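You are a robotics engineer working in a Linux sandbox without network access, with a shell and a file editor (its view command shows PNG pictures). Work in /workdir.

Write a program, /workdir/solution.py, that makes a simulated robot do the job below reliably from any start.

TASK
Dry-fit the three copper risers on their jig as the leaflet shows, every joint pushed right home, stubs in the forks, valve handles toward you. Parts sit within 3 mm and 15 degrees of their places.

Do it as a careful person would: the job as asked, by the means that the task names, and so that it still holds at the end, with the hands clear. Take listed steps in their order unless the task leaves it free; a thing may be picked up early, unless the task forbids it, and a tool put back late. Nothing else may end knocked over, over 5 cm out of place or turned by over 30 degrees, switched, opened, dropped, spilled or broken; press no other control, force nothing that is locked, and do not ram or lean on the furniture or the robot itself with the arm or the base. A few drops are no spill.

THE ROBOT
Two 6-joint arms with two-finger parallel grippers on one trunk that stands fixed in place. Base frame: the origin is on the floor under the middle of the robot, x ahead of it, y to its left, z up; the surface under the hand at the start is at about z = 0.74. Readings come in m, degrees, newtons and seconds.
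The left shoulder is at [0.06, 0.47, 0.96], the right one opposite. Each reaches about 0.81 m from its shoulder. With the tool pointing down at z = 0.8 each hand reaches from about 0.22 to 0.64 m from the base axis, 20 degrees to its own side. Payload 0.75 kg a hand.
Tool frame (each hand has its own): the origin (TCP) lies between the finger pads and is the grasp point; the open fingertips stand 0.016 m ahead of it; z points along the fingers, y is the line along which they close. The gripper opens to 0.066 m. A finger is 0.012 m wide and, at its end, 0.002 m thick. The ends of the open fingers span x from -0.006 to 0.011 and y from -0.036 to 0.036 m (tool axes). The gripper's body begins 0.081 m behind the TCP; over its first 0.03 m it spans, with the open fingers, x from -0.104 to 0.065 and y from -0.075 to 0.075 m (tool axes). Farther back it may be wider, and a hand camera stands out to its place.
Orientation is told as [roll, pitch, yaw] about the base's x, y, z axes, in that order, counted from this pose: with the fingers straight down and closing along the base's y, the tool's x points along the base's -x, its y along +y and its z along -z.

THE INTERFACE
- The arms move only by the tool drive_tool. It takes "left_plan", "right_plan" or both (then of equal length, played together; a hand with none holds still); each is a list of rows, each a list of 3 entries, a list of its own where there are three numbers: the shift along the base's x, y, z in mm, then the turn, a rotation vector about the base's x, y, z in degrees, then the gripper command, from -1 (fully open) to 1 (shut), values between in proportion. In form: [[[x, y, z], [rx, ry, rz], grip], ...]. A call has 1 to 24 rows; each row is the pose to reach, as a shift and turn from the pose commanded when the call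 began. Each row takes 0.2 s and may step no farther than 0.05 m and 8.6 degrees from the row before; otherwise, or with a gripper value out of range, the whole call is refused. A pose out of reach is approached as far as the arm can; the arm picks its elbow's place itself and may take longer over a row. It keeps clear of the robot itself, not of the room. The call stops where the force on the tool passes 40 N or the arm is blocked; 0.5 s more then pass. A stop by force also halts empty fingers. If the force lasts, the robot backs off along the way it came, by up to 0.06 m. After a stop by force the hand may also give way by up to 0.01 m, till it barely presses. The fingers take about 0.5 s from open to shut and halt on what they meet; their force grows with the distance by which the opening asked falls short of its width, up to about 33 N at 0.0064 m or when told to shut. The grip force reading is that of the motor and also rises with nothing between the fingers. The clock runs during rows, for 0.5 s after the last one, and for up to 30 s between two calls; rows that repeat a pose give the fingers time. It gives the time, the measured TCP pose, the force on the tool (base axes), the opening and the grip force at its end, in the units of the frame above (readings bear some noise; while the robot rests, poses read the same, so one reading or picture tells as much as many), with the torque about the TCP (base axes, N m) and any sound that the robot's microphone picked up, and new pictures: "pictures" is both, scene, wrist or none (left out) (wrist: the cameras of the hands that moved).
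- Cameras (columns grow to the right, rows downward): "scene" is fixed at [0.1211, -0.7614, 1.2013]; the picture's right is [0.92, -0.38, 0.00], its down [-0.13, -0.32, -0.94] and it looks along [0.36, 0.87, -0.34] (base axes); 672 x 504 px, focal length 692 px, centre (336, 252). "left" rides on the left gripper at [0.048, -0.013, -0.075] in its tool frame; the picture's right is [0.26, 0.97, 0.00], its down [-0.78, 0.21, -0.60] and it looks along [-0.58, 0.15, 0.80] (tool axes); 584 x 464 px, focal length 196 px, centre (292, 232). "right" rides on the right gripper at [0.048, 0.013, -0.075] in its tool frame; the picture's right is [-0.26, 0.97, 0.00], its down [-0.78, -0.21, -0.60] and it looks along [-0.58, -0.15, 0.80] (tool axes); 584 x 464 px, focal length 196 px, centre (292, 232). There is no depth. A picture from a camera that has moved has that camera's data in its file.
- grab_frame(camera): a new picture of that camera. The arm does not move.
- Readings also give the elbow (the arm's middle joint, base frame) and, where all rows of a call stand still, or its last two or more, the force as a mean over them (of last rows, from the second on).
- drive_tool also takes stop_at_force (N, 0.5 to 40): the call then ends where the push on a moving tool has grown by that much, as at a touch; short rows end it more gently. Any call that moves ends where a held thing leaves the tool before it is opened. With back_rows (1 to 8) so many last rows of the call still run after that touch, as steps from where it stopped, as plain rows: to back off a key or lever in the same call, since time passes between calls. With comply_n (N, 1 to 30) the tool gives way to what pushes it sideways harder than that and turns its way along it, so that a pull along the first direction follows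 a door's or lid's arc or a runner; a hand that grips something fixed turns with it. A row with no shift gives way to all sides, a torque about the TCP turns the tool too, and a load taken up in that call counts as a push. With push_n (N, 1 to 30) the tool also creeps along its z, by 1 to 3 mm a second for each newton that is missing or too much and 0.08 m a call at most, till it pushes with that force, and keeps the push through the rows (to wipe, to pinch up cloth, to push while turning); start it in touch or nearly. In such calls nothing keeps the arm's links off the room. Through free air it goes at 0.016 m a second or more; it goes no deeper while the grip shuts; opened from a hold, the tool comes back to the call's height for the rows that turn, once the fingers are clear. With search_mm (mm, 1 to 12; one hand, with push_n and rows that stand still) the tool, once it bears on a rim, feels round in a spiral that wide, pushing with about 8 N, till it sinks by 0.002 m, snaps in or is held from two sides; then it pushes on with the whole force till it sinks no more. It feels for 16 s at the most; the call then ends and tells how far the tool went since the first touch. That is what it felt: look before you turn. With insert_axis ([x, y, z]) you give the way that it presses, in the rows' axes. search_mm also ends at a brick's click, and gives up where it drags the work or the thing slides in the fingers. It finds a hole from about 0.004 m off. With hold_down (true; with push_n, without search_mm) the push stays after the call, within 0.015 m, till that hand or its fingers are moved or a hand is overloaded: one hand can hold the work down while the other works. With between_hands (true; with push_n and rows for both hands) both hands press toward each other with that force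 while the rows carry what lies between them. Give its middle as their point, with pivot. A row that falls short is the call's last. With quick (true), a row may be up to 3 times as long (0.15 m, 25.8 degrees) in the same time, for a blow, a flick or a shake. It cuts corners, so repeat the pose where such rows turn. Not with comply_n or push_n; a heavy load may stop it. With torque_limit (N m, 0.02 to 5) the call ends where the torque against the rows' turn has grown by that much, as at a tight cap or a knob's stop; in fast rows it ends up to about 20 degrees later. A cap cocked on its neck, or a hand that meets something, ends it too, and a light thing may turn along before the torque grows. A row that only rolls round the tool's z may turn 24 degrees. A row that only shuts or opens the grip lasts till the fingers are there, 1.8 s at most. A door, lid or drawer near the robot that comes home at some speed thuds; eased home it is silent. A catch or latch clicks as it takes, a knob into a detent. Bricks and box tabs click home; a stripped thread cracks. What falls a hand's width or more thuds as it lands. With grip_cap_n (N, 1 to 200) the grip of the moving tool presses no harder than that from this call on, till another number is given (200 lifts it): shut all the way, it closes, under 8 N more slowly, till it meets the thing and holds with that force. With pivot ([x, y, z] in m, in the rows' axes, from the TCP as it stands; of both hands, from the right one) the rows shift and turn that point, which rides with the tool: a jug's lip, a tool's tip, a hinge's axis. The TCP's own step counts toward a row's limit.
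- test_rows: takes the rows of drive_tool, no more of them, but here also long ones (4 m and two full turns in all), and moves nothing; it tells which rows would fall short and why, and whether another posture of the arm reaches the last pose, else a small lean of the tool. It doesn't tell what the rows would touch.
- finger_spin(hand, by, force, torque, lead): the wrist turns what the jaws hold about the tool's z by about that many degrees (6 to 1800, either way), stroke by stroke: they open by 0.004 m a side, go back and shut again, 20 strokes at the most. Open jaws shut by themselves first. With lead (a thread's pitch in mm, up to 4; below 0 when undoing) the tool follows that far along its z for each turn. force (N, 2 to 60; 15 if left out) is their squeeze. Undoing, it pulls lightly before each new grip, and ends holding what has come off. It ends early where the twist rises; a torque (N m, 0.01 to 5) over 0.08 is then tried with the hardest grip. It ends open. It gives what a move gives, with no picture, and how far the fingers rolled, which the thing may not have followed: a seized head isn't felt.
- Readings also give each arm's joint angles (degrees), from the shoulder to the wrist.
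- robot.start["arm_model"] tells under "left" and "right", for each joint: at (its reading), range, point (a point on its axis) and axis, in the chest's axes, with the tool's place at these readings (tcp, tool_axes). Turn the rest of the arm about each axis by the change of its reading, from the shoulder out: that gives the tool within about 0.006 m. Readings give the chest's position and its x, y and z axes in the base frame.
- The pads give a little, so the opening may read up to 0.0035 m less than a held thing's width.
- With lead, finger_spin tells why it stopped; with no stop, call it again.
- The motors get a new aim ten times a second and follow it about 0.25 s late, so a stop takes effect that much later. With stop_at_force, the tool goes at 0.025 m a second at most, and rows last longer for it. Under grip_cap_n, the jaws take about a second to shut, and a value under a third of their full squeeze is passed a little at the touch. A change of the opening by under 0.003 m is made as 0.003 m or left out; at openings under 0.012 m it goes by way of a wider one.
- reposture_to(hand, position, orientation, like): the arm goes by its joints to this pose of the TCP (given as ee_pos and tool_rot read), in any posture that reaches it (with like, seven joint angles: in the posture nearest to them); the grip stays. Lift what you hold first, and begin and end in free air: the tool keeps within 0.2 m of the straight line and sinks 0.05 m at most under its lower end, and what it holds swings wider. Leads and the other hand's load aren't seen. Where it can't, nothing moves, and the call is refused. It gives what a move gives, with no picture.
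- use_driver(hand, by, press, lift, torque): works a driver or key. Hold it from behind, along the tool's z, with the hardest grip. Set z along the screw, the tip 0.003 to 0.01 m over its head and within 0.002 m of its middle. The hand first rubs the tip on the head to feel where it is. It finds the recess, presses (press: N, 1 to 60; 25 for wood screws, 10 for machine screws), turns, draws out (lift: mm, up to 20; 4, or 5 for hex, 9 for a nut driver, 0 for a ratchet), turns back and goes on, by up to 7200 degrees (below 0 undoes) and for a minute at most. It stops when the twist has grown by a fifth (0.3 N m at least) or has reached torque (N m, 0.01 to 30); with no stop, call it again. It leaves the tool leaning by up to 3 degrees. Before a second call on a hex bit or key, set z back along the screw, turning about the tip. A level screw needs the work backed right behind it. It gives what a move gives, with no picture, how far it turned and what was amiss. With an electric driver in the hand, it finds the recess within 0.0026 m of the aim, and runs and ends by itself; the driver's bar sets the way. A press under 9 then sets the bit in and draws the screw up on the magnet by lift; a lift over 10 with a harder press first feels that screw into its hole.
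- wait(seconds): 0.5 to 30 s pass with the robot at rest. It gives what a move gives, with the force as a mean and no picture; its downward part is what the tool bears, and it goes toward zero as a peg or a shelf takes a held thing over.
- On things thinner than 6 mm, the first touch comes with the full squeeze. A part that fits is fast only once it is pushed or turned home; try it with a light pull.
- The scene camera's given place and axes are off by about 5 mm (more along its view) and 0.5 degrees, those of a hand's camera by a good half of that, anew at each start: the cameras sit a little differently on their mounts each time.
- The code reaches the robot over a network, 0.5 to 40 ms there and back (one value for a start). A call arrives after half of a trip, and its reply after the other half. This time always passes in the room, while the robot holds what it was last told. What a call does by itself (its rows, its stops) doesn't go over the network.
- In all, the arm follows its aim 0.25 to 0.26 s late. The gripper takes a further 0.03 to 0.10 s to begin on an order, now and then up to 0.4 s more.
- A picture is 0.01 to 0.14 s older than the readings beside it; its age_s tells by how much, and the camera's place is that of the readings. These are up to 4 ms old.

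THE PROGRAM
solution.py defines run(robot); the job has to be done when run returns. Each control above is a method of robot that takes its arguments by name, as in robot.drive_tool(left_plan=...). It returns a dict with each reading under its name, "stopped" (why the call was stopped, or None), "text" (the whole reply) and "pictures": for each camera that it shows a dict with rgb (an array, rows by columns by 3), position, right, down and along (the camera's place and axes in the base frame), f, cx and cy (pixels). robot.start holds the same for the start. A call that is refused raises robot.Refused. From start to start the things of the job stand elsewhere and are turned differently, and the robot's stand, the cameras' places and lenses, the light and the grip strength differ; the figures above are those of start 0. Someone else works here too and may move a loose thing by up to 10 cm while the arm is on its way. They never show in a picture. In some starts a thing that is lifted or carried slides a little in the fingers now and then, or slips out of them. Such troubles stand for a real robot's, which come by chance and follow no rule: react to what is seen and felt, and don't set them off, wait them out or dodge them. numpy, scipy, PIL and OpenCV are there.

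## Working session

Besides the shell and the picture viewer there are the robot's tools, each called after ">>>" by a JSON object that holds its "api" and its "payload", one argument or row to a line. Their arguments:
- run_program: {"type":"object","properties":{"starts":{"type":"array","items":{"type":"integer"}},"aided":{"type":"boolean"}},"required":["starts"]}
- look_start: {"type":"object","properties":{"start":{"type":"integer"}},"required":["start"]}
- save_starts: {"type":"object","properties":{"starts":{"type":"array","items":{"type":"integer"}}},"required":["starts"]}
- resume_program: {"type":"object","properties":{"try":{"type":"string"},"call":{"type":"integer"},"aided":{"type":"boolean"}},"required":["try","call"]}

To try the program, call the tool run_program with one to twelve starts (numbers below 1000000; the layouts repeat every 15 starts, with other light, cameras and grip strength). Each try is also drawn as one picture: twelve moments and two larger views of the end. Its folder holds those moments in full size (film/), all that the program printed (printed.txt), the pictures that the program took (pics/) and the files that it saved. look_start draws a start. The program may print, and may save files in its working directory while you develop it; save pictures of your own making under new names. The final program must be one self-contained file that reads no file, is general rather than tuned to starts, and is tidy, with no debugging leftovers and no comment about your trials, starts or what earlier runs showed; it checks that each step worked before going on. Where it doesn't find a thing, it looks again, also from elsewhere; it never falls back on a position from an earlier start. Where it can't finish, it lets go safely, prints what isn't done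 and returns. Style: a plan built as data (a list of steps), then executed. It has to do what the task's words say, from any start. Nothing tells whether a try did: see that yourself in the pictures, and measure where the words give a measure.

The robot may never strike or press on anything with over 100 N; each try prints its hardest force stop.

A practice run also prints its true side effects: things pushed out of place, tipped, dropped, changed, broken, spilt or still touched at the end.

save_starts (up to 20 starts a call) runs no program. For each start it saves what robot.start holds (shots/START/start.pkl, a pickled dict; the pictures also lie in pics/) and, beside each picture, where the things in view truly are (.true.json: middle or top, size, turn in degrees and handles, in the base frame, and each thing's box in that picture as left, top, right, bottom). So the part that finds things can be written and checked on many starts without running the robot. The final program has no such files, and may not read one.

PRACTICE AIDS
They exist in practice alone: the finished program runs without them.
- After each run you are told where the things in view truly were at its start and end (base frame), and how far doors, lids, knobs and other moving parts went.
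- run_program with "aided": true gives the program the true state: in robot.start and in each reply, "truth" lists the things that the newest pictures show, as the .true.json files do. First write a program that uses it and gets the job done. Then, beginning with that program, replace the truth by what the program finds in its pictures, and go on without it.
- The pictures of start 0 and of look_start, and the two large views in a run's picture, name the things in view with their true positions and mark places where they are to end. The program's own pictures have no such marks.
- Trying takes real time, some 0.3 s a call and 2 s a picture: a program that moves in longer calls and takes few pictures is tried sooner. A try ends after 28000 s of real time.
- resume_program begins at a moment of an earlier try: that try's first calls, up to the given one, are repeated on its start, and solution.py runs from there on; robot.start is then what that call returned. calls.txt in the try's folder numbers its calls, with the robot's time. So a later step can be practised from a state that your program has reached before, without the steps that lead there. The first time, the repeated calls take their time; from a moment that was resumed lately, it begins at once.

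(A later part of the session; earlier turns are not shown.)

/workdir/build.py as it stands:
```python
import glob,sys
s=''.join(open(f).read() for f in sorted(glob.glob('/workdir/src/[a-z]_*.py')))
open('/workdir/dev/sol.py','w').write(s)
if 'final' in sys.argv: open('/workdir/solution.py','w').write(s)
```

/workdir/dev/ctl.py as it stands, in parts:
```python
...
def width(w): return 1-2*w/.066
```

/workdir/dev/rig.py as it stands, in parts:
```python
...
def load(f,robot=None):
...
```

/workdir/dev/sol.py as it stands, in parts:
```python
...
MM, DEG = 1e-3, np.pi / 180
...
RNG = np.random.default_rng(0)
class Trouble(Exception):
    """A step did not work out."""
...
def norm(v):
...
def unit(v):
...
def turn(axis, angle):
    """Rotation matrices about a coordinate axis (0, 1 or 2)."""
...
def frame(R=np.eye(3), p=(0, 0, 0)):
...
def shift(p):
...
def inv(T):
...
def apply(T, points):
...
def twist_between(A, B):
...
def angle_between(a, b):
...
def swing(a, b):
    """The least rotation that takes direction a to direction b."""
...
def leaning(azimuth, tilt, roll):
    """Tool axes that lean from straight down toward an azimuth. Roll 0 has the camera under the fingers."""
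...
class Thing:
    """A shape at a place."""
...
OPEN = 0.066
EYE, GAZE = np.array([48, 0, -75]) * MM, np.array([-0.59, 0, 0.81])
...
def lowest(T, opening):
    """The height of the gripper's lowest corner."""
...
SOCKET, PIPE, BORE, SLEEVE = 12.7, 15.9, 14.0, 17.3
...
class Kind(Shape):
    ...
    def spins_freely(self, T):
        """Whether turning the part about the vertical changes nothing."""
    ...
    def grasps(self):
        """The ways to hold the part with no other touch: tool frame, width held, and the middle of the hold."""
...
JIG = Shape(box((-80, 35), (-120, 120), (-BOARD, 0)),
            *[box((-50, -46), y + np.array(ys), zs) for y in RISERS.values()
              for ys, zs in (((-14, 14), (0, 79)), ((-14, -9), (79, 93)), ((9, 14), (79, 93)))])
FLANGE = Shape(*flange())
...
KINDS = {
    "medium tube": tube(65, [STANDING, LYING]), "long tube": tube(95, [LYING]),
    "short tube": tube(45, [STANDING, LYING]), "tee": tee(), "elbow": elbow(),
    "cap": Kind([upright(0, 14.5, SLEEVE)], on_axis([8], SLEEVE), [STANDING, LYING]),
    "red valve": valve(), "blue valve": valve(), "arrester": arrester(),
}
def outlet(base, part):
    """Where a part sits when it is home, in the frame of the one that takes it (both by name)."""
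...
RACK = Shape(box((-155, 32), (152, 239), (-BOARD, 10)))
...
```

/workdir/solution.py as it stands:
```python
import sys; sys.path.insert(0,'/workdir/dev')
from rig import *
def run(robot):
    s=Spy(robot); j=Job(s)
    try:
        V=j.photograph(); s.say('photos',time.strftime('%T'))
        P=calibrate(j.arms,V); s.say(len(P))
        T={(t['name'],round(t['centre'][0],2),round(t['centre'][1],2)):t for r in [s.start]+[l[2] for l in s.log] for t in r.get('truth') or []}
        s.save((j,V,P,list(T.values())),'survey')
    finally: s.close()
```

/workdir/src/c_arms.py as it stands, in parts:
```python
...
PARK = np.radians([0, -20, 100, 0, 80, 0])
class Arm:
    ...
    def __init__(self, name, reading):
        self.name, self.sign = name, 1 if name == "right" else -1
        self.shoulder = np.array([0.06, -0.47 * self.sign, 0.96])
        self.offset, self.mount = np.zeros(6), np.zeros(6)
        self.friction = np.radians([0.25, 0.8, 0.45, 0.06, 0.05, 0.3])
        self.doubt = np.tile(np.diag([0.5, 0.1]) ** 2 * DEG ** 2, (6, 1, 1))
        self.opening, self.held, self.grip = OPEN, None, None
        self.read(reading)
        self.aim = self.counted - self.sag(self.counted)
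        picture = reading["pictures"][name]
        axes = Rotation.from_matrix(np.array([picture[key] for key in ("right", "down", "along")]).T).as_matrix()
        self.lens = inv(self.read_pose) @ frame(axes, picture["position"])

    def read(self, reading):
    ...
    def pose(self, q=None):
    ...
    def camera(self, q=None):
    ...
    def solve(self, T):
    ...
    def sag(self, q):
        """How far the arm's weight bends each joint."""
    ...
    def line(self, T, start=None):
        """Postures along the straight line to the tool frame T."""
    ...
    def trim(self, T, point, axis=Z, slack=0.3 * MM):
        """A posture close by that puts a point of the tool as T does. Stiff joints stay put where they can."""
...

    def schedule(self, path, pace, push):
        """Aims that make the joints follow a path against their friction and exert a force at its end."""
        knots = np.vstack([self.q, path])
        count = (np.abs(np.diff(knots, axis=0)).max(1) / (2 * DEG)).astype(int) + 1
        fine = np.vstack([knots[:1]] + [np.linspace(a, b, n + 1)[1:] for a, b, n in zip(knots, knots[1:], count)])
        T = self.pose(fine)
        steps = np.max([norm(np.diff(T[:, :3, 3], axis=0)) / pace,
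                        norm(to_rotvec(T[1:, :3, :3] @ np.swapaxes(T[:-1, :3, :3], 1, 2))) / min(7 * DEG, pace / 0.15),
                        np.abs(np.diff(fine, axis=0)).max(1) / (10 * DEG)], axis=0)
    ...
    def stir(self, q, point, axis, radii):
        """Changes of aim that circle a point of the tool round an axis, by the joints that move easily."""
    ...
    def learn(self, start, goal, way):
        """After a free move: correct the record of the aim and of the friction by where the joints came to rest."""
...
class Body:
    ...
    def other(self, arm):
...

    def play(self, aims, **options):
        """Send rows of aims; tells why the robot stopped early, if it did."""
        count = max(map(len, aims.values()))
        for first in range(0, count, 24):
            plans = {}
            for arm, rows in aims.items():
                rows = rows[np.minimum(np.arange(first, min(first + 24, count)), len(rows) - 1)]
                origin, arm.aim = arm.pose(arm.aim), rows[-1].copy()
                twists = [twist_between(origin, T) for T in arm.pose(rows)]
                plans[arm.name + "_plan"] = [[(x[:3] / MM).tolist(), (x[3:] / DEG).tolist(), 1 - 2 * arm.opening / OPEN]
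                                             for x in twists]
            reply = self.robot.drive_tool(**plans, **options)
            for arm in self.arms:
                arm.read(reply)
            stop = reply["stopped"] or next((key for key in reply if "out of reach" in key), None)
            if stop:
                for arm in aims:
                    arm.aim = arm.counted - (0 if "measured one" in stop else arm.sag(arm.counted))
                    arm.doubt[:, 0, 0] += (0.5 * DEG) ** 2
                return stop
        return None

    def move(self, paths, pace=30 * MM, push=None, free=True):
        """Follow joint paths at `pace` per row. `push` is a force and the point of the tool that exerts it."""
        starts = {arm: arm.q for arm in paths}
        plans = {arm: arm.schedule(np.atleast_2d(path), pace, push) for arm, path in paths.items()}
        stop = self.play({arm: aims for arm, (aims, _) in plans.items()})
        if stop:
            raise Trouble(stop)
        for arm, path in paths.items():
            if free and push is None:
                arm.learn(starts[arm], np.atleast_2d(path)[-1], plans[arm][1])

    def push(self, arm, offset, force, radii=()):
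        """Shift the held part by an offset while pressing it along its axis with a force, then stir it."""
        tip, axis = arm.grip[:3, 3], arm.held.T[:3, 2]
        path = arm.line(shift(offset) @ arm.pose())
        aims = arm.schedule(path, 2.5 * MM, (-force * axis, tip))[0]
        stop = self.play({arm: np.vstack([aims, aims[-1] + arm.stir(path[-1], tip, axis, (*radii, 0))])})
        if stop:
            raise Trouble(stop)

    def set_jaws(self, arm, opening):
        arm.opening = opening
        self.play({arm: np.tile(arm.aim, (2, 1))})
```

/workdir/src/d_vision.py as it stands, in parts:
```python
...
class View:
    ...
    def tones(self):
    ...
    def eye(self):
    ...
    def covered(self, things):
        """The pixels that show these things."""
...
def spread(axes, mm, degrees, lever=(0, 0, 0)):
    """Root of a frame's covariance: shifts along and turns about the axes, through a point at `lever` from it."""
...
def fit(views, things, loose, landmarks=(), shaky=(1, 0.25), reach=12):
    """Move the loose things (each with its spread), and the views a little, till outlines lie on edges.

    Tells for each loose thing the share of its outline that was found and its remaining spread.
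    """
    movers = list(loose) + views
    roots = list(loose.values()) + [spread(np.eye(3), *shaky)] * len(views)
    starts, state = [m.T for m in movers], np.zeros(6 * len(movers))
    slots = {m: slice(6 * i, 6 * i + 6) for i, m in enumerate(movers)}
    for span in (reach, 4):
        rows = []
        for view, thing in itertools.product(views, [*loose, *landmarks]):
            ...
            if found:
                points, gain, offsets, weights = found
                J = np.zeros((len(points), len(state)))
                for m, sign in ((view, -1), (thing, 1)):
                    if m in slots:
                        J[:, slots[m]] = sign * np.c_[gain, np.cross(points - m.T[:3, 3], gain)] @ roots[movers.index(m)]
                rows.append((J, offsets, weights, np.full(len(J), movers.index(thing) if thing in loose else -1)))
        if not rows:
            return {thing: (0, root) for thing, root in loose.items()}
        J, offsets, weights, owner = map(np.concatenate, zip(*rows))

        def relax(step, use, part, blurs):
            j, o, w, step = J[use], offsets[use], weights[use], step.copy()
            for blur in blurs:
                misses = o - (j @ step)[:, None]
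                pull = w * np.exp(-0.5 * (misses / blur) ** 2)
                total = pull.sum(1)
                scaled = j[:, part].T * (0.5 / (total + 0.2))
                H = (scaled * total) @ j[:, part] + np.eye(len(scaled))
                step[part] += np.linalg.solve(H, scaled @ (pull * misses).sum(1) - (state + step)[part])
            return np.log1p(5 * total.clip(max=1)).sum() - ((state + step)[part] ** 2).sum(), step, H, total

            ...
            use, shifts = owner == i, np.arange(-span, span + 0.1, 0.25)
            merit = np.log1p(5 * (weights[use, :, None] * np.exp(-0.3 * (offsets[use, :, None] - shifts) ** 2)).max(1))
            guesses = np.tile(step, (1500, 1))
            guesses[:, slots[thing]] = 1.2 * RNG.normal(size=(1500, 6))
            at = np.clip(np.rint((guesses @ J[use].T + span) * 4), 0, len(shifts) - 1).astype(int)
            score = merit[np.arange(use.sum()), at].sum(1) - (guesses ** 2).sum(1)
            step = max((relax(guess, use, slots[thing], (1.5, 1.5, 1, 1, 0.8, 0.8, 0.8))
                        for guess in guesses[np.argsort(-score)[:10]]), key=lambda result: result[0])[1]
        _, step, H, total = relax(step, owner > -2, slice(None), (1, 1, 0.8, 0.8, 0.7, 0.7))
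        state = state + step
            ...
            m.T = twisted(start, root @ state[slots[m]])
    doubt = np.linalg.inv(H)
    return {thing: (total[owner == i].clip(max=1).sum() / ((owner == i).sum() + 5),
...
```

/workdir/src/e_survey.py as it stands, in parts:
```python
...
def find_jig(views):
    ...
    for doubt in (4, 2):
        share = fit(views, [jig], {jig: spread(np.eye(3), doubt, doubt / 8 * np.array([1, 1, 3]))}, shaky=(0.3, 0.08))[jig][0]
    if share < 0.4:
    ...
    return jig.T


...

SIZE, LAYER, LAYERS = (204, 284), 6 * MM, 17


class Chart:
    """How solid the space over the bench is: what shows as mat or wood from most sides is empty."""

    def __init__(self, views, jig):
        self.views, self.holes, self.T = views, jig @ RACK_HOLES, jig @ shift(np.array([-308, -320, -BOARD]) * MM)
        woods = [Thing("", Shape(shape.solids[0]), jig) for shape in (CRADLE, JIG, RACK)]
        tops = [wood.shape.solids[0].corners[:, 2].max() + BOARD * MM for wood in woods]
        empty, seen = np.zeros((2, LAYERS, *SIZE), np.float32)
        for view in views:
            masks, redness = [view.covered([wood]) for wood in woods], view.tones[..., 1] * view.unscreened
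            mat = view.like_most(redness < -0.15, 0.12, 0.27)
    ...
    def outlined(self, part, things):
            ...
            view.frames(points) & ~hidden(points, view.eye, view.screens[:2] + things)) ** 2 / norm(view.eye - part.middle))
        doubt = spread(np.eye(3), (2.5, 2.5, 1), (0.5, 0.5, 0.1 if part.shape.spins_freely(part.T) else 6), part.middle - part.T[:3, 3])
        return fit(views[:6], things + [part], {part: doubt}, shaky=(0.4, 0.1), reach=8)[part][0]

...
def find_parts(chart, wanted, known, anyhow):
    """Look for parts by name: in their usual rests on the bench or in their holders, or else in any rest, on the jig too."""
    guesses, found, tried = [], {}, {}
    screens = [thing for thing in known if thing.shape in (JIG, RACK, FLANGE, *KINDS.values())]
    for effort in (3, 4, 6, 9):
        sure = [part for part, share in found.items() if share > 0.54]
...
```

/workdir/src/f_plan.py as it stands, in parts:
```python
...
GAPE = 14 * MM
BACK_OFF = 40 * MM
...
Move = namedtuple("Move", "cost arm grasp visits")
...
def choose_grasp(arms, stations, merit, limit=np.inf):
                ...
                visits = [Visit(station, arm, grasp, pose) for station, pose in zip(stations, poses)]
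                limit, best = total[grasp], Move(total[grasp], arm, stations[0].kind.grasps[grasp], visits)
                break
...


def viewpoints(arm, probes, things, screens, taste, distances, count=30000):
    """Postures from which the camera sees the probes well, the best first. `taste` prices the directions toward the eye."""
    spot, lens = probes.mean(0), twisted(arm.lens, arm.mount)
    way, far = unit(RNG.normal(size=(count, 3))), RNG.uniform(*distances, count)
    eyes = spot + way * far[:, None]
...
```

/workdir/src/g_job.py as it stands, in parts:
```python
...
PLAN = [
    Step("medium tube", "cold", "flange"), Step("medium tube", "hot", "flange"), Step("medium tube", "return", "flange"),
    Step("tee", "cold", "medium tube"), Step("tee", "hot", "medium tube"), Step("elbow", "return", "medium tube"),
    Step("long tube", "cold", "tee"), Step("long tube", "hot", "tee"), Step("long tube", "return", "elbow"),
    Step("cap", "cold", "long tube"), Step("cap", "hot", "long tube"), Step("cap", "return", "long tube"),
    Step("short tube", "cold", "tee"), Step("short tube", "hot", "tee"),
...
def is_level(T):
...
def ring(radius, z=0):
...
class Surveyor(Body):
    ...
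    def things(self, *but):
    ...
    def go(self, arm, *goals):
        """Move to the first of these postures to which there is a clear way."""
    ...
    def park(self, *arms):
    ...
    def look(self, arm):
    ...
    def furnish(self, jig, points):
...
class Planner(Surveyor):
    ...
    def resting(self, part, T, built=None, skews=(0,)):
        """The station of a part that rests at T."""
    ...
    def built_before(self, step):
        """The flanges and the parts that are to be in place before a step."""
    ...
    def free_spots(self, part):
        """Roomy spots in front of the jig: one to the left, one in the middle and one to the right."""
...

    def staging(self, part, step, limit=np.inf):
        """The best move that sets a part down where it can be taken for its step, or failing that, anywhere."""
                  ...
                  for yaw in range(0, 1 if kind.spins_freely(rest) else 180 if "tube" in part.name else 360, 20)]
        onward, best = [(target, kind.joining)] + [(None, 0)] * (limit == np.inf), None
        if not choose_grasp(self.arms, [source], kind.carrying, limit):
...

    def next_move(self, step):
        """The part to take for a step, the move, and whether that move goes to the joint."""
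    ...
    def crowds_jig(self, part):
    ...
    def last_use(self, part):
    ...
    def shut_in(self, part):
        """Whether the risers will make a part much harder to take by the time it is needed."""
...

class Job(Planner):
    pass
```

```bash
cd /workdir; python3 - <<'E'
import re
p='src/c_arms.py'; s=open(p).read()
old=s[s.index('    def push(self, arm, offset'):s.index('    def set_jaws')]
new='''    def slide(self, arm, T, pace=12 * MM, free=True):
        self.move({arm: arm.line(T)}, pace, free)

    def settle(self, arm, T, point, axis, within, slack):
        """Trim the arm till a point of the tool is where T puts it, `within` across an axis and `slack` along it."""
        for _ in range(4):
            miss, askew = apply(T, point) - apply(arm.pose(), point), norm(twist_between(arm.pose(), T)[3:])
            if norm(np.cross(miss, axis)) < within and abs(miss @ axis) < slack and askew < 2 * DEG:
                return
            self.move({arm: arm.trim(T, point, axis, slack)}, 4 * MM)

    def push(self, arm, T, force, radii=()):
        """Move toward T while pressing the held part along its axis with a force, then stir its tip."""
        tip, axis, path = arm.grip[:3, 3], arm.held.T[:3, 2], arm.line(T)
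        aims = arm.schedule(path, 2.5 * MM, (-force * axis, tip))[0]
        self.play({arm: np.vstack([aims, aims[-1] + arm.stir(path[-1], tip, axis, (*radii, 0))])})

'''
s=s.replace(old,new)
old=s[s.index('    def move(self, paths'):s.index('    def slide(')]
new='''    def move(self, paths, pace=30 * MM, free=True):
        """Follow joint paths at `pace` per row. Moves through free air teach the arms their friction."""
        starts = {arm: arm.q for arm in paths}
        plans = {arm: arm.schedule(np.atleast_2d(path), pace) for arm, path in paths.items()}
        self.play({arm: aims for arm, (aims, _) in plans.items()})
        for arm, path in paths.items() if free else ():
            arm.learn(starts[arm], np.atleast_2d(path)[-1], plans[arm][1])

'''
s=s.replace(old,new)
s=s.replace('def schedule(self, path, pace, push):','def schedule(self, path, pace, push=None):')
s=s.replace('''    def play(self, aims, **options):
        """Send rows of aims; tells why the robot stopped early, if it did."""''','''    def play(self, aims):
        """Send rows of aims to the robot."""''')
s=s.replace('drive_tool(**plans, **options)','drive_tool(**plans)')
s=s.replace('''                return stop
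        return None
''','''                raise Trouble(stop)
''')
s=s.replace("self.opening, self.held, self.grip = OPEN, None, None","self.opening, self.held, self.grip, self.grasp, self.bias = OPEN, None, None, None, np.eye(4)")
open(p,'w').write(s)

p='src/e_survey.py'; s=open(p).read()
s=s.replace('''    guesses, found, tried = [], {}, {}
    screens = [thing for thing in known if thing.shape in (JIG, RACK, FLANGE, *KINDS.values())]
''','''    guesses, found, tried, screens = [], {}, {}, opaque(known)
''')
s=s.replace('''        doubt = spread(np.eye(3), (2.5, 2.5, 1), (0.5, 0.5, 0.1 if part.shape.spins_freely(part.T) else 6), part.middle - part.T[:3, 3])
        return fit(views[:6], things + [part], {part: doubt}, shaky=(0.4, 0.1), reach=8)[part][0]''','''        return fit(views[:6], things, {part: on_bench(part, 2.5)}, shaky=(0.4, 0.1), reach=8)[part]''')
s=s.replace("shaky=(0.3, 0.08))[jig][0]","shaky=(0.3, 0.08))[jig]")
s=s.replace('''SIZE, LAYER, LAYERS = (204, 284), 6 * MM, 17

''','''SIZE, LAYER, LAYERS = (204, 284), 6 * MM, 17


def opaque(things):
    """The things whose shapes are true enough to tell what they hide."""
    return [thing for thing in things if thing.shape in (JIG, RACK, FLANGE, *KINDS.values())]


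def on_bench(part, mm):
    """The spread of a part that rests on the bench."""
    return spread(np.eye(3), (mm, mm, 0.8), (0.5, 0.5, 0.1 if part.shape.spins_freely(part.T) else 6), part.middle - part.T[:3, 3])

''')
open(p,'w').write(s)

p='src/d_vision.py'; s=open(p).read()
s=s.replace("Tells for each loose thing the share of its outline that was found and its remaining spread.","Tells for each loose thing the share of its outline that was found.")
s=s.replace("return {thing: (0, root) for thing, root in loose.items()}","return dict.fromkeys(loose, 0)")
s=s.replace("sum(), step, H, total","sum(), step, total")
s=s.replace("_, step, H, total = relax","_, step, total = relax")
s=s[:s.index("    doubt = np.linalg.inv(H)")]+"    return {thing: total[owner == i].clip(max=1).sum() / ((owner == i).sum() + 5) for i, thing in enumerate(loose)}\n"
open(p,'w').write(s)

p='src/g_job.py'; s=open(p).read()
s=s[:s.index("class Job(Planner)")].rstrip()+"\n"
old=s[s.index("    def staging(self"):s.index("        onward, best = [(target")]
new='''    def stages(self, part, built=None):
        """The stations where a part may be set down."""
        rests = part.shape.rests[:2 if abs(part.T[2, 2]) < 0.9 or part.name == "tee" else 1]
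        return [self.resting(part, frame(self.bench[:3, :3] @ turn(2, yaw * DEG), spot) @ rest, built)
                for spot in self.free_spots(part) for rest in rests
                for yaw in range(0, 1 if part.shape.spins_freely(rest) else 180 if "tube" in part.name else 360, 20)]

    def staging(self, part, step, limit=np.inf):
        """The best move that sets a part down where it can be taken for its step, or failing that, anywhere."""
        kind, built = part.shape, self.built_before(step)
        source, stages, target = self.source(part), self.stages(part, built), self.target(part, step, built)
'''
s=s.replace(old,new)
open(p,'w').write(s)

p='src/f_plan.py'; s=open(p).read()
s=s.replace("Move(total[grasp], arm, stations[0].kind.grasps[grasp], visits)","Move(total[grasp], arm, grasp, visits)")
open(p,'w').write(s)
E
cat > src/h_work.py <<'E'


# ---------------------------------------------------------------- handling parts

class Lost(Trouble):
    """A part is not where the map has it."""

    def __init__(self, part):
        super().__init__(f"a {part.name} is not where it was")
        self.part = part


class Handler(Planner):
    """Takes loose parts and sets them down."""

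    def sights(self, arm, part):
        """Correct a resting part's place by a look from close by. Tells whether it is there."""
        view = self.look(arm)
        share = fit([view], opaque(self.things()), {part: on_bench(part, 3)}, shaky=(0.01, 0.01))[part]
        mat = view.tones[view.covered([part]) * view.unscreened > 0, 1] < -0.15
        return share > 0.35 and mat.mean() < 0.25

    def approach(self, arm, visit):
        self.park(self.other(arm))
        self.set_jaws(arm, visit.opening)
        self.go(arm, arm.solve(visit.tool @ shift(-BACK_OFF * Z)))

    def grip(self, arm, part, grasp, tool):
        """Shut the jaws on a part and check its width."""
        self.slide(arm, tool)
        self.settle(arm, tool, np.zeros(3), tool[:3, 2], 1.2 * MM, 1.5 * MM)
        self.set_jaws(arm, 0)
        if not -4.5 * MM < arm.width - part.shape.grasps.width[grasp] < 2.5 * MM:
            self.let_go(arm, part.shape.grasps.width[grasp])
            raise Lost(part)
        arm.held, arm.grasp, arm.grip, arm.bias = part, grasp, inv(part.shape.grasps.tool[grasp]), np.eye(4)

    def let_go(self, arm, width=0):
        arm.held = None
        self.set_jaws(arm, min(max(arm.width + 2 * MM, width) + GAPE, OPEN))
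        self.slide(arm, arm.pose() @ shift(-BACK_OFF * Z))

    def take(self, part, move):
        arm, visit = move.arm, move.visits[0]
        part.T = visit.pose
        self.approach(arm, visit)
        if not self.sights(arm, part):
            raise Lost(part)
        self.grip(arm, part, move.grasp, part.T @ inv(visit.pose) @ visit.tool)
        self.slide(arm, shift(visit.way[-1]) @ arm.pose())

    def in_grip(self, arm, doubt):
        """The spread of a held part."""
        tool = arm.pose()
        return spread(tool[:3, :3], np.multiply((2, 1, 2), doubt), np.multiply((2, 3, 2), doubt), tool[:3, 3] - arm.held.T[:3, 3])

    def set_down(self, arm, visit):
        part = arm.held
        self.go(arm, arm.solve(shift(visit.way[-1]) @ visit.pose @ inv(arm.grip)))
        fit([self.look(arm)], [], {part: self.in_grip(arm, 1)}, shaky=(0.01, 0.01))
        arm.grip = inv(arm.pose()) @ part.T
        tool = visit.pose @ inv(arm.grip)
        tool = shift(max(MM - lowest((inv(self.bench) @ tool)[None], visit.opening)[0], 0) * Z) @ tool
        self.slide(arm, shift(4 * MM * Z) @ tool)
        self.slide(arm, tool, 4 * MM, free=False)
        part.T = visit.pose
        self.let_go(arm)

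    def unblocked(self, part, move):
        """The part and its move, or those of a part that has to be moved out of the way first."""
        chosen = [part]
        while blockers := [thing for visit in move.visits for thing in visit.blockers if thing not in chosen]:
            clearing = self.staging(blockers[0], self.last_use(blockers[0]))
            if not clearing:
                break
            part, move = blockers[0], clearing
            chosen.append(part)
        return part, move

    def carry(self, part, move):
        self.take(part, move)
        self.set_down(move.arm, move.visits[1])

    def fetch(self, step):
        """Get a part for a step into a hand, held as the joint needs it. Gives the hand's move."""
        for _ in range(8):
            wanted, move, direct = self.next_move(step)
            part, move = self.unblocked(wanted, move)
            if direct and part is wanted:
                self.take(part, move)
                return move
            self.carry(part, move)
        raise Trouble(f"the {step.part} does not come to hand")

    def make_room(self):
        """Move the parts that the risers would shut in to where they stay in reach."""
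        for wanted in [part for part in self.loose if self.crowds_jig(part)]:
            while self.crowds_jig(wanted) and self.shut_in(wanted) and (move := self.staging(wanted, self.last_use(wanted))):
                self.carry(*self.unblocked(wanted, move))


# ---------------------------------------------------------------- making joints

GAP = 2.5 * MM
FORK = 48 * MM
STIR = (0.5, 0.7, 0.7, 0.7, 0.5)
SPIRAL = (*np.linspace(0.5, 2.2, 13), 1.6, 0.8)


def apart(T, seat):
    """How far a part's end is out from its seat, and how far aside."""
    x, y, z = (inv(seat) @ T)[:3, 3]
    return z, np.hypot(x, y)


class Fitter(Handler):
    """Joins a held part to its riser under the other hand's camera."""

    def watch(self, arm, step, visit, spent=()):
        """Bring the other camera to where it sees the joint from the side, across the holder's line of sight."""
        observer, part, seat = self.other(arm), arm.held, visit.pose
        tool, probes = seat @ inv(arm.grip), apply(seat, np.vstack([ring(9 * MM, z * MM) for z in (6, 24)]))
        stops = [arm.things(arm.solve(T)) for T in (shift(visit.way[1]) @ tool, tool, tool @ shift(-BACK_OFF * Z))]
        sights = unit(np.array([apply(tool, EYE), *spent]) - probes.mean(0))
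        self.go(observer, *viewpoints(
            observer, probes, self.things() + sum(stops, arm.things()) + [Thing(part.name, part.shape, seat)],
            opaque(self.things(part, self.mounted[step.riser, step.base])) + stops[0],
            lambda way: 4 * (way @ seat[:3, 2] - 0.15) ** 2 + 4 * ((way @ sights.T) ** 2).sum(1), (0.09, 0.17)))

    def on_riser(self, key, pushed=False):
        """Put a mounted part at its place, to be fitted from there. Gives its spread."""
        part = self.mounted[key]
        part.T = self.places[key]
        if key[1] == "flange":
            return spread(np.eye(3), 0.3, 0.2)
        spin = 0.1 if part.shape.spins_freely(part.T) else 4
        return spread(np.eye(3), (3.5 if pushed else 1.5, 1.5, 1), (2, 3, spin), part.middle - part.T[:3, 3])

    def measure(self, arm, step, pose, doubt):
        """Fit the held part and the one that takes it in both cameras. Gives the seat, as the holding arm counts it."""
        part, base = arm.held, self.mounted[step.riser, step.base]
        views = [self.look(arm), self.look(self.other(arm))]
        believed, loose = views[0].T, {base: self.on_riser((step.riser, step.base), is_level(pose)), part: self.in_grip(arm, doubt)}
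        views[0].T, part.T = inv(arm.bias) @ believed, inv(arm.bias) @ part.T
        shares = fit(views, opaque(self.things()), loose, [thing for thing in self.landmarks if thing is not base])
        arm.bias = believed @ inv(views[0].T)
        part.T = arm.bias @ part.T
        arm.grip = inv(arm.pose()) @ part.T
        if min(shares.values()) < 0.3:
            return None
        mouth, axis = apply(base.T @ outlet(step.base, step.part), SOCKET * MM * Z), pose[:3, 2]
        if step.part == "long tube":
            fork = apply(self.places[step.riser, "flange"], -FORK * X)
            axis = unit(unit((fork - mouth) * (1, 1, 0)) + 2 * DEG * Z)
        elif step.part == "cap":
            axis = base.T[:3, 2]
        return arm.bias @ frame(swing(pose[:3, 2], axis) @ pose[:3, :3], mouth - SOCKET * MM * axis)

    def hover(self, arm, seat, out, lift=0):
        T = shift(lift * Z) @ seat @ shift(out * Z) @ inv(arm.grip)
        self.settle(arm, T, arm.grip[:3, 3], seat[:3, 2], 0.45 * MM, 1.2 * MM)

    def advance(self, arm, seat, start, out, force, radii=()):
        """Push the held part straight on from the tool frame `start` till it is so far out. Tells how far out it is."""
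        self.push(arm, shift((out - apart(start @ arm.grip, seat)[0]) * seat[:3, 2]) @ start, force, radii)
        return apart(arm.held.T, seat)[0]

    def peck(self, arm, seat, start):
        """Try the part in the mouth. Tells whether it seems to have gone in."""
        mouth = SOCKET * MM
        if is_level(seat):
            return self.advance(arm, seat, start, mouth - 5 * MM, 0.5) < mouth - 2 * MM
        out = self.advance(arm, seat, start, mouth - 2.5 * MM, 1)
        if out > mouth - 2 * MM:
            out = self.advance(arm, seat, start, out - MM, 2.5, SPIRAL)
        return out < mouth - 2 * MM

    def press_home(self, arm, seat, start):
        """Push an entered part to the bottom of its socket, then hold it at ease where it belongs."""
        if is_level(seat):
            self.advance(arm, seat, start, -2 * MM, 2)
            self.advance(arm, seat, start, -4 * MM, 4, STIR)
            out = -0.5 * MM
        else:
            if self.advance(arm, seat, start, MM, 2, STIR) < 6 * MM:
                self.advance(arm, seat, start, -0.5 * MM, 5, STIR)
            out = apart(arm.held.T, seat)[0]
        self.slide(arm, seat @ shift(out * Z) @ inv(arm.grip), 4 * MM, free=False)

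    def join(self, arm, step, visit):
        """Measure and act by turns till the held part is home."""
        rest = start = None
        spent, doubt, misses = [], 1.5, 0
        self.watch(arm, step, visit)
        for _ in range(16):
            seat = self.measure(arm, step, visit.pose, doubt)
            if seat is None:
                doubt, misses = 3, misses + 2
            else:
                (out, aside), doubt = apart(arm.held.T, seat), 1
                if out < 1.5 * MM and aside < 2.5 * MM:
                    return
                if out < (SOCKET - 2) * MM and aside < 2 * MM:
                    self.press_home(arm, seat if rest is None else rest, arm.pose() if start is None else start)
                elif out < (SOCKET + 1) * MM:
                    self.slide(arm, shift((SOCKET * MM + 2 * GAP - out) * seat[:3, 2]) @ arm.pose(), 4 * MM, free=False)
                    misses += 1
                elif aside > 2 * MM or out > SOCKET * MM + 3 * GAP:
                    if step.part == "long tube" and aside > 10 * MM:
                        self.hover(arm, seat, SOCKET * MM + 2 * GAP, 17 * MM)
                    self.hover(arm, seat, SOCKET * MM + GAP)
                    doubt = 0.5
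                else:
                    self.hover(arm, seat, SOCKET * MM + GAP)
                    rest, start = seat, arm.pose()
                    if self.peck(arm, seat, start) and not is_level(seat):
                        self.press_home(arm, seat, start)
            if misses > 1:
                spent, misses = spent + [self.other(arm).camera()[:3, 3]], 0
                self.watch(arm, step, visit, spent)
        raise Trouble(f"the {step.part} does not go home on the {step.riser} riser")

    def gauge(self, keys, views):
        """Fit mounted parts in views. Tells the share of each that was found."""
        loose = {self.mounted[key]: self.on_riser(key) for key in keys}
        shares = fit(views, opaque(self.things()), loose, [thing for thing in self.landmarks if thing not in loose])
        return {key: shares[self.mounted[key]] for key in keys}

    def mount(self, step):
        move = self.fetch(step)
        arm, visit, part = move.arm, move.visits[1], move.arm.held
        self.go(arm, arm.solve(shift(visit.way[-1]) @ visit.pose @ inv(arm.grip)))
        self.join(arm, step, visit)
        self.loose.remove(part)
        self.mounted[step.riser, step.part] = part
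        self.let_go(arm)
        self.gauge([(step.riser, step.base), (step.riser, step.part)], [self.look(arm), self.look(self.other(arm))])
        self.park(self.other(arm))


class Job(Fitter):
    pass
E
python3 build.py
cat > dev/ghost.py <<'E'
from rig import *
def worldn(n):
    "a planner with the parts found in layout n"
    j0,V,P,T=load(f'/workdir/tmp/sv{n}.pkl'); w=load(f'/workdir/tmp/w{n}.pkl')
    j=Job.__new__(Job); j.arms=w.arms; j.left,j.right=w.arms; j.mounted={}; j.places={}; j.furnish(w.jig.T,P); j.loose=w.parts
    for a in j.arms: a.bias=np.eye(4); a.grasp=None
    if n==1:
        k=KINDS['blue valve']; j.loose.append(Thing('blue valve',k,j.bench@frame(turn(2,1.),(-.264,.27,0))@k.rests[0]))
    return j
def ghostly(j):
    j.rows=0
    def move(paths,pace=30*MM,free=True):
        for a,p in paths.items():
            j.rows+=len(a.schedule(np.atleast_2d(p),pace)[0])+2.5
            a.counted=np.atleast_2d(p)[-1]-a.offset; a.aim=a.counted-a.sag(a.counted)
            if a.held: a.held.T=a.pose()@a.grip
    def jaws(a,o): a.opening=o; a.width=o if o else j.w-.002
    grip=j.grip
    def g(arm,part,grasp,tool): j.w=part.shape.grasps.width[grasp]; grip(arm,part,grasp,tool); part.T=arm.pose()@arm.grip
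    def join(arm,step,visit):
        t=time.process_time(); j.watch(arm,step,visit); o=j.other(arm); w=o.camera()[:3,3]-visit.pose[:3,3]; w0=arm.camera()[:3,3]-visit.pose[:3,3]
        print(f'      watch d{norm(w)/MM:.0f} axis{angle_between(w,visit.pose[:3,2])/DEG:.0f} own{angle_between(w,w0)/DEG:.0f} {time.process_time()-t:.1f}s')
        j.slide(arm,shift(visit.way[1])@visit.tool); j.slide(arm,visit.tool)
    j.move=move; j.set_jaws=jaws; j.look=lambda a:None; j.sights=lambda *a:True; j.grip=g; j.join=join; j.gauge=lambda *a:None
    sol.fit=lambda *a,**k:None
    take=j.take
    def tk(part,m): print('    take',told(j,part,m),flush=True); take(part,m)
    j.take=tk
E
cat >> dev/rig.py <<'E'
def rel(j,p): return (apply(inv(j.jig.T),p)/MM).round().astype(int).tolist()
def tool(T):
    z=T[:3,2]; az=np.arctan2(z[1],z[0]); tilt=np.arccos(-z[2]); R=leaning(az,tilt,0).T@T[:3,:3]
    return f"az{az/DEG:.0f}/t{tilt/DEG:.0f}/r{np.arctan2(R[1,0],R[0,0])/DEG:.0f}"
def told(j,part,m):
    g=part.shape.grasps[m.grasp]; v=m.visits[-1]
    return f"{part.name}@{rel(j,part.middle)[:2]} {m.arm.name[0].upper()} c{m.cost:.1f} hold{(g.middle/MM).round().astype(int).tolist()} d{norm(g.middle-g.tool[:3,3])/MM:.0f} "+' > '.join(tool(v.tool) for v in m.visits)+(f' STAGE{rel(j,apply(v.pose,part.shape.middle))}' if len(v.way)==2 else '')+''.join(f' BLOCK {b.name}' for v in m.visits for b in v.blockers)
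E
cat > tmp/p2.py <<'E'
import sys; sys.path.insert(0,'/workdir/dev')
from ghost import *
for n in map(int,sys.argv[1:]):
    j=worldn(n); ghostly(j); print('LAYOUT',n,j.jig.T[:2,3]); t0=t=time.process_time()
    j.make_room(); print(f'  room {time.process_time()-t:.1f}s')
    for step in PLAN:
        for k in range(3):
            t=time.process_time()
            try: j.mount(step); print('  ',step.riser,step.part,f'{time.process_time()-t:.1f}s',flush=True); break
            except Trouble as e:
                print('  TROUBLE',step,e,traceback.format_exc().count('\n'),[f.name for f in traceback.extract_tb(e.__traceback__)],flush=True)
                for a in j.arms:
                    if a.held: a.held.T=j.bench@shift((-.2,0,0))@a.held.shape.rests[0]; a.held=None
                    a.counted=PARK-a.offset
    print('DONE',n,f'cpu {time.process_time()-t0:.0f} sim {j.rows*.2:.0f}')
E
export OMP_NUM_THREADS=1; timeout 550 python3 tmp/p2.py 6 > tmp/o1.txt 2>&1 & timeout 550 python3 tmp/p2.py 9 > tmp/o2.txt 2>&1; wait; cat tmp/o1.txt tmp/o2.txt
```

```text
LAYOUT 6 [0.54 0.  ]
  room 24.6s
    take medium tube@[-137, 172] L c4.8 hold[0, 0, 45] d8 az-139/t40/r0 > az-89/t40/r0
      watch d157 axis42 own74 0.8s
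   cold medium tube 13.7s
    take medium tube@[-40, 172] L c3.3 hold[0, 0, 38] d8 az-129/t40/r0 > az-89/t40/r0
      watch d166 axis56 own79 0.6s
   hot medium tube 5.9s
    take medium tube@[-89, 218] L c2.4 hold[0, 0, 45] d2 az89/t0/r89 > az49/t0/r49 STAGE[-190, 80, 14]
    take medium tube@[-190, 80] R c2.1 hold[0, 0, 31] d2 az90/t50/r-0 > az90/t50/r-0
      watch d166 axis55 own93 0.7s
   return medium tube 10.2s
    take tee@[-255, -85] R c4.6 hold[0, 0, 44] d12 az-99/t20/r-179 > az91/t70/r-0
      watch d108 axis70 own98 0.3s
   cold tee 2.5s
    take tee@[-256, 131] L c3.7 hold[0, 0, 44] d12 az114/t10/r178 > az-89/t80/r0
      watch d110 axis71 own103 0.3s
   hot tee 1.3s
    take elbow@[-165, -19] R c5.5 hold[0, 0, 7] d12 az-135/t9/r-176 > az91/t80/r-0
      watch d151 axis73 own86 1.0s
   return elbow 3.0s
    take long tube@[-7, -190] R c6.1 hold[0, 0, 61] d12 az91/t20/r-180 > az17/t21/r-163
      watch d115 axis90 own87 0.4s
   cold long tube 5.0s
Traceback (most recent call last):
  File "/workdir/tmp/p2.py", line 9, in <module>
    try: j.mount(step); print('  ',step.riser,step.part,f'{time.process_time()-t:.1f}s',flush=True); break
         ~~~~~~~^^^^^^
  File "/workdir/dev/sol.py", line 1750, in mount
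    move = self.fetch(step)
  File "/workdir/dev/sol.py", line 1607, in fetch
    wanted, move, direct = self.next_move(step)
                           ~~~~~~~~~~~~~~^^^^^^
  File "/workdir/dev/sol.py", line 1502, in next_move
    move = limit - DETOUR > ideal.cost + 1.5 and self.staging(part, step, limit - DETOUR)
                                                 ~~~~~~~~~~~~^^^^^^^^^^^^^^^^^^^^^^^^^^^^
  File "/workdir/dev/sol.py", line 1470, in staging
    onward, best = [(target, kind.joining)] + [(None, 0)] * (limit == np.inf), None
                                              ~~~~~~~~~~~~^~~~~~~~~~~~~~~~~~~
TypeError: can't multiply sequence by non-int of type 'numpy.bool'
LAYOUT 9 [ 0.64 -0.06]
  room 11.0s
    take medium tube@[-137, 172] R c10.2 hold[0, 0, 52] d12 az59/t50/r179 > az65/t50/r180
      watch d174 axis51 own61 0.4s
   cold medium tube 3.6s
    take medium tube@[-41, 172] L c7.8 hold[0, 0, 59] d12 az-0/t60/r0 > az-66/t60/r0
      watch d171 axis43 own84 0.3s
   hot medium tube 3.8s
    take medium tube@[-89, 219] L c3.4 hold[0, 0, 45] d2 az19/t40/r180 > az-100/t40/r-180 STAGE[-270, 10, 14]
    take medium tube@[-270, 10] R c3.1 hold[0, 0, 31] d8 az89/t60/r-0 > az77/t60/r-0
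  TROUBLE Step(part='medium tube', riser='return', base='flange') the left arm finds no clear way 22 ['<module>', 'mount', 'join', 'watch', 'go']
    take medium tube@[-200, 0] R c3.1 hold[0, 0, 31] d8 az9/t60/r-0 > az77/t60/r-0
  TROUBLE Step(part='medium tube', riser='return', base='flange') the left arm finds no clear way 22 ['<module>', 'mount', 'join', 'watch', 'go']
    take medium tube@[-200, 0] R c3.1 hold[0, 0, 31] d8 az9/t60/r-0 > az77/t60/r-0
  TROUBLE Step(part='medium tube', riser='return', base='flange') the left arm finds no clear way 22 ['<module>', 'mount', 'join', 'watch', 'go']
Traceback (most recent call last):
  File "/workdir/tmp/p2.py", line 9, in <module>
    try: j.mount(step); print('  ',step.riser,step.part,f'{time.process_time()-t:.1f}s',flush=True); break
         ~~~~~~~^^^^^^
  File "/workdir/dev/sol.py", line 1750, in mount
    move = self.fetch(step)
  File "/workdir/dev/sol.py", line 1607, in fetch
    wanted, move, direct = self.next_move(step)
                           ~~~~~~~~~~~~~~^^^^^^
  File "/workdir/dev/sol.py", line 1502, in next_move
    move = limit - DETOUR > ideal.cost + 1.5 and self.staging(part, step, limit - DETOUR)
                                                 ~~~~~~~~~~~~^^^^^^^^^^^^^^^^^^^^^^^^^^^^
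  File "/workdir/dev/sol.py", line 1470, in staging
    onward, best = [(target, kind.joining)] + [(None, 0)] * (limit == np.inf), None
                                              ~~~~~~~~~~~~^~~~~~~~~~~~~~~~~~~
TypeError: can't multiply sequence by non-int of type 'numpy.bool'
```

```bash
cd /workdir; python3 - <<'E'
p='src/g_job.py'; s=open(p).read()
s=s.replace("[(None, 0)] * (limit == np.inf)","([] if limit < np.inf else [(None, 0)])")
open(p,'w').write(s)
p='src/f_plan.py'; s=open(p).read()
s=s.replace("RNG.uniform(*distances, count)","np.exp(RNG.uniform(*np.log(distances), count))").replace("count=30000","count=50000")
open(p,'w').write(s)
p='src/h_work.py'; s=open(p).read()
s=s.replace("(0.09, 0.17)","(0.09, 0.3)")
open(p,'w').write(s)
E
python3 build.py; export OMP_NUM_THREADS=1; timeout 550 python3 tmp/p2.py 6 > tmp/o1.txt 2>&1 & timeout 550 python3 tmp/p2.py 9 > tmp/o2.txt 2>&1; wait; cat tmp/o1.txt tmp/o2.txt
```

```text
LAYOUT 6 [0.54 0.  ]
  room 24.0s
    take medium tube@[-137, 172] L c4.8 hold[0, 0, 45] d8 az-139/t40/r0 > az-89/t40/r0
      watch d154 axis50 own80 1.9s
   cold medium tube 15.7s
    take medium tube@[-40, 172] L c3.3 hold[0, 0, 38] d8 az-129/t40/r0 > az-89/t40/r0
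      watch d164 axis67 own89 0.6s
   hot medium tube 5.5s
    take medium tube@[-89, 218] L c2.4 hold[0, 0, 45] d2 az89/t0/r89 > az49/t0/r49 STAGE[-190, 80, 14]
    take medium tube@[-190, 80] R c2.1 hold[0, 0, 31] d2 az90/t50/r-0 > az90/t50/r-0
      watch d162 axis74 own96 0.6s
   return medium tube 12.4s
    take tee@[-255, -85] R c4.6 hold[0, 0, 44] d12 az-99/t20/r-179 > az91/t70/r-0
      watch d127 axis71 own79 0.3s
   cold tee 5.2s
    take tee@[-256, 131] L c3.7 hold[0, 0, 44] d12 az114/t10/r178 > az-89/t80/r0
      watch d134 axis60 own90 0.4s
   hot tee 1.0s
    take elbow@[-165, -19] R c5.5 hold[0, 0, 7] d12 az-135/t9/r-176 > az91/t80/r-0
      watch d137 axis64 own109 0.9s
   return elbow 3.1s
    take long tube@[-7, -190] R c6.1 hold[0, 0, 61] d12 az91/t20/r-180 > az17/t21/r-163
      watch d121 axis83 own78 0.5s
   cold long tube 5.2s
    take long tube@[-55, -190] R c9.9 hold[0, 0, 61] d12 az90/t19/r180 > az41/t27/r-136
      watch d99 axis57 own68 0.1s
   hot long tube 9.7s
    take long tube@[-103, -191] R c5.4 hold[0, 0, 54] d12 az-90/t0/r0 > az49/t0/r-131
      watch d186 axis77 own75 1.0s
   return long tube 3.3s
    take cap@[-120, 63] L c5.0 hold[0, 0, 8] d12 az20/t30/r-0 > az1/t60/r-180
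      watch d109 axis91 own75 0.9s
   cold cap 2.5s
    take cap@[-112, -26] L c5.0 hold[0, 0, 8] d12 az-9/t40/r0 > az1/t50/r-180
      watch d132 axis96 own75 0.8s
   hot cap 2.0s
  TROUBLE Step(part='cap', riser='return', base='long tube') no hand can take a cap 12 ['<module>', 'mount', 'fetch', 'next_move']
  TROUBLE Step(part='cap', riser='return', base='long tube') no hand can take a cap 12 ['<module>', 'mount', 'fetch', 'next_move']
  TROUBLE Step(part='cap', riser='return', base='long tube') no hand can take a cap 12 ['<module>', 'mount', 'fetch', 'next_move']
    take short tube@[-108, 277] L c2.6 hold[0, 0, 32] d8 az101/t41/r0 > az-71/t40/r0
      watch d113 axis60 own90 0.2s
   cold short tube 3.6s
    take short tube@[-239, 251] L c2.6 hold[0, 0, 32] d8 az-100/t40/r-0 > az1/t40/r0
      watch d152 axis68 own60 0.5s
   hot short tube 4.1s
    take blue valve@[-262, 51] L c2.9 hold[0, 0, 20] d2 az-178/t10/r-1 > az-69/t10/r1 STAGE[-240, 80, 7]
    take blue valve@[-240, 80] R c2.7 hold[0, 0, 20] d2 az95/t50/r-0 > az16/t50/r0
      watch d139 axis85 own87 0.6s
   cold blue valve 3.9s
    take red valve@[-159, -104] L c3.5 hold[0, 0, 20] d2 az-16/t50/r-1 > az-14/t50/r0
      watch d186 axis74 own47 1.1s
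   hot red valve 4.7s
    take arrester@[-156, 130] L c2.1 hold[0, 0, 33] d2 az51/t50/r0 > az-71/t50/r0
      watch d97 axis71 own69 0.2s
   cold arrester 2.0s
    take arrester@[-182, 210] L c2.3 hold[0, 0, 33] d2 az-180/t40/r-0 > az-41/t40/r0
      watch d141 axis69 own68 0.6s
   hot arrester 5.1s
DONE 6 cpu 115 sim 815
LAYOUT 9 [ 0.64 -0.06]
  room 11.7s
    take medium tube@[-137, 172] R c10.2 hold[0, 0, 52] d12 az59/t50/r179 > az65/t50/r180
      watch d174 axis54 own61 0.2s
   cold medium tube 3.3s
    take medium tube@[-41, 172] L c7.8 hold[0, 0, 59] d12 az-0/t60/r0 > az-66/t60/r0
      watch d188 axis70 own83 0.3s
   hot medium tube 3.9s
    take medium tube@[-89, 219] L c3.4 hold[0, 0, 45] d2 az19/t40/r180 > az-100/t40/r-180 STAGE[-270, 10, 14]
    take medium tube@[-270, 10] R c3.1 hold[0, 0, 31] d8 az89/t60/r-0 > az77/t60/r-0
      watch d208 axis77 own94 0.2s
   return medium tube 7.0s
    take tee@[-261, -180] R c4.8 hold[0, 0, 6] d12 az-120/t30/r-179 > az89/t60/r-0 STAGE[-270, 10, 7]
    take tee@[-270, 10] R c3.2 hold[0, 0, 44] d2 az14/t50/r-0 > az14/t50/r-0
      watch d167 axis67 own62 0.2s
   cold tee 5.8s
    take arrester@[-177, 230] L c2.2 hold[0, 0, 42] d2 az-2/t31/r-1 > az9/t30/r-0 STAGE[-230, 280, 22]
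    take arrester@[-230, 280] L c2.2 hold[0, 0, 42] d2 az9/t30/r-0 > az9/t30/r-0 STAGE[-230, 280, 22]
    take arrester@[-230, 280] L c2.2 hold[0, 0, 42] d2 az9/t30/r-0 > az9/t30/r-0 STAGE[-230, 280, 22]
    take arrester@[-230, 280] L c2.2 hold[0, 0, 42] d2 az9/t30/r-0 > az9/t30/r-0 STAGE[-230, 280, 22]
    take arrester@[-230, 280] L c2.2 hold[0, 0, 42] d2 az9/t30/r-0 > az9/t30/r-0 STAGE[-230, 280, 22]
    take arrester@[-230, 280] L c2.2 hold[0, 0, 42] d2 az9/t30/r-0 > az9/t30/r-0 STAGE[-230, 280, 22]
    take arrester@[-230, 280] L c2.2 hold[0, 0, 42] d2 az9/t30/r-0 > az9/t30/r-0 STAGE[-230, 280, 22]
    take arrester@[-230, 280] L c2.2 hold[0, 0, 42] d2 az9/t30/r-0 > az9/t30/r-0 STAGE[-230, 280, 22]
  TROUBLE Step(part='tee', riser='hot', base='medium tube') the tee does not come to hand 9 ['<module>', 'mount', 'fetch']
    take arrester@[-230, 280] L c2.2 hold[0, 0, 42] d2 az9/t30/r-0 > az9/t30/r-0 STAGE[-230, 280, 22]
    take arrester@[-230, 280] L c2.2 hold[0, 0, 42] d2 az9/t30/r-0 > az9/t30/r-0 STAGE[-230, 280, 22]
    take arrester@[-230, 280] L c2.2 hold[0, 0, 42] d2 az9/t30/r-0 > az9/t30/r-0 STAGE[-230, 280, 22]
    take arrester@[-230, 280] L c2.2 hold[0, 0, 42] d2 az9/t30/r-0 > az9/t30/r-0 STAGE[-230, 280, 22]
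    take arrester@[-230, 280] L c2.2 hold[0, 0, 42] d2 az9/t30/r-0 > az9/t30/r-0 STAGE[-230, 280, 22]
    take arrester@[-230, 280] L c2.2 hold[0, 0, 42] d2 az9/t30/r-0 > az9/t30/r-0 STAGE[-230, 280, 22]
    take arrester@[-230, 280] L c2.2 hold[0, 0, 42] d2 az9/t30/r-0 > az9/t30/r-0 STAGE[-230, 280, 22]
    take arrester@[-230, 280] L c2.2 hold[0, 0, 42] d2 az9/t30/r-0 > az9/t30/r-0 STAGE[-230, 280, 22]
  TROUBLE Step(part='tee', riser='hot', base='medium tube') the tee does not come to hand 9 ['<module>', 'mount', 'fetch']
    take arrester@[-230, 280] L c2.2 hold[0, 0, 42] d2 az9/t30/r-0 > az9/t30/r-0 STAGE[-230, 280, 22]
    take arrester@[-230, 280] L c2.2 hold[0, 0, 42] d2 az9/t30/r-0 > az9/t30/r-0 STAGE[-230, 280, 22]
    take arrester@[-230, 280] L c2.2 hold[0, 0, 42] d2 az9/t30/r-0 > az9/t30/r-0 STAGE[-230, 280, 22]
    take arrester@[-230, 280] L c2.2 hold[0, 0, 42] d2 az9/t30/r-0 > az9/t30/r-0 STAGE[-230, 280, 22]
    take arrester@[-230, 280] L c2.2 hold[0, 0, 42] d2 az9/t30/r-0 > az9/t30/r-0 STAGE[-230, 280, 22]
    take arrester@[-230, 280] L c2.2 hold[0, 0, 42] d2 az9/t30/r-0 > az9/t30/r-0 STAGE[-230, 280, 22]
    take arrester@[-230, 280] L c2.2 hold[0, 0, 42] d2 az9/t30/r-0 > az9/t30/r-0 STAGE[-230, 280, 22]
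    take arrester@[-230, 280] L c2.2 hold[0, 0, 42] d2 az9/t30/r-0 > az9/t30/r-0 STAGE[-230, 280, 22]
  TROUBLE Step(part='tee', riser='hot', base='medium tube') the tee does not come to hand 9 ['<module>', 'mount', 'fetch']
    take elbow@[-132, 25] R c10.3 hold[-22, 0, 28] d12 az-6/t21/r178 > az-120/t20/r-179 STAGE[-260, -180, -10]
    take elbow@[-260, -180] R c8.4 hold[-22, 0, 28] d12 az149/t20/r180 > az69/t90/r-90
      watch d191 axis73 own114 0.1s
   return elbow 1.3s
    take long tube@[-152, -185] R c6.7 hold[0, 0, 61] d12 az-96/t21/r-180 > az29/t23/r-149
      watch d152 axis70 own75 0.2s
   cold long tube 4.8s
    take long tube@[-32, -197] R c7.2 hold[0, 0, 82] d12 az2/t10/r-86 > az-81/t0/r180 STAGE[-270, 10, -10]
    take long tube@[-270, 10] L c5.9 hold[0, 0, 61] d12 az-81/t40/r-180 > az-8/t41/r171
Traceback (most recent call last):
  File "/workdir/tmp/p2.py", line 9, in <module>
    try: j.mount(step); print('  ',step.riser,step.part,f'{time.process_time()-t:.1f}s',flush=True); break
         ~~~~~~~^^^^^^
  File "/workdir/dev/sol.py", line 1753, in mount
    self.join(arm, step, visit)
    ~~~~~~~~~^^^^^^^^^^^^^^^^^^
  File "/workdir/dev/ghost.py", line 21, in join
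    t=time.process_time(); j.watch(arm,step,visit); o=j.other(arm); w=o.camera()[:3,3]-visit.pose[:3,3]; w0=arm.camera()[:3,3]-visit.pose[:3,3]
                           ~~~~~~~^^^^^^^^^^^^^^^^
  File "/workdir/dev/sol.py", line 1647, in watch
    opaque(self.things(part, self.mounted[step.riser, step.base])) + stops[0],
                             ~~~~~~~~~~~~^^^^^^^^^^^^^^^^^^^^^^^
KeyError: ('hot', 'tee')
```

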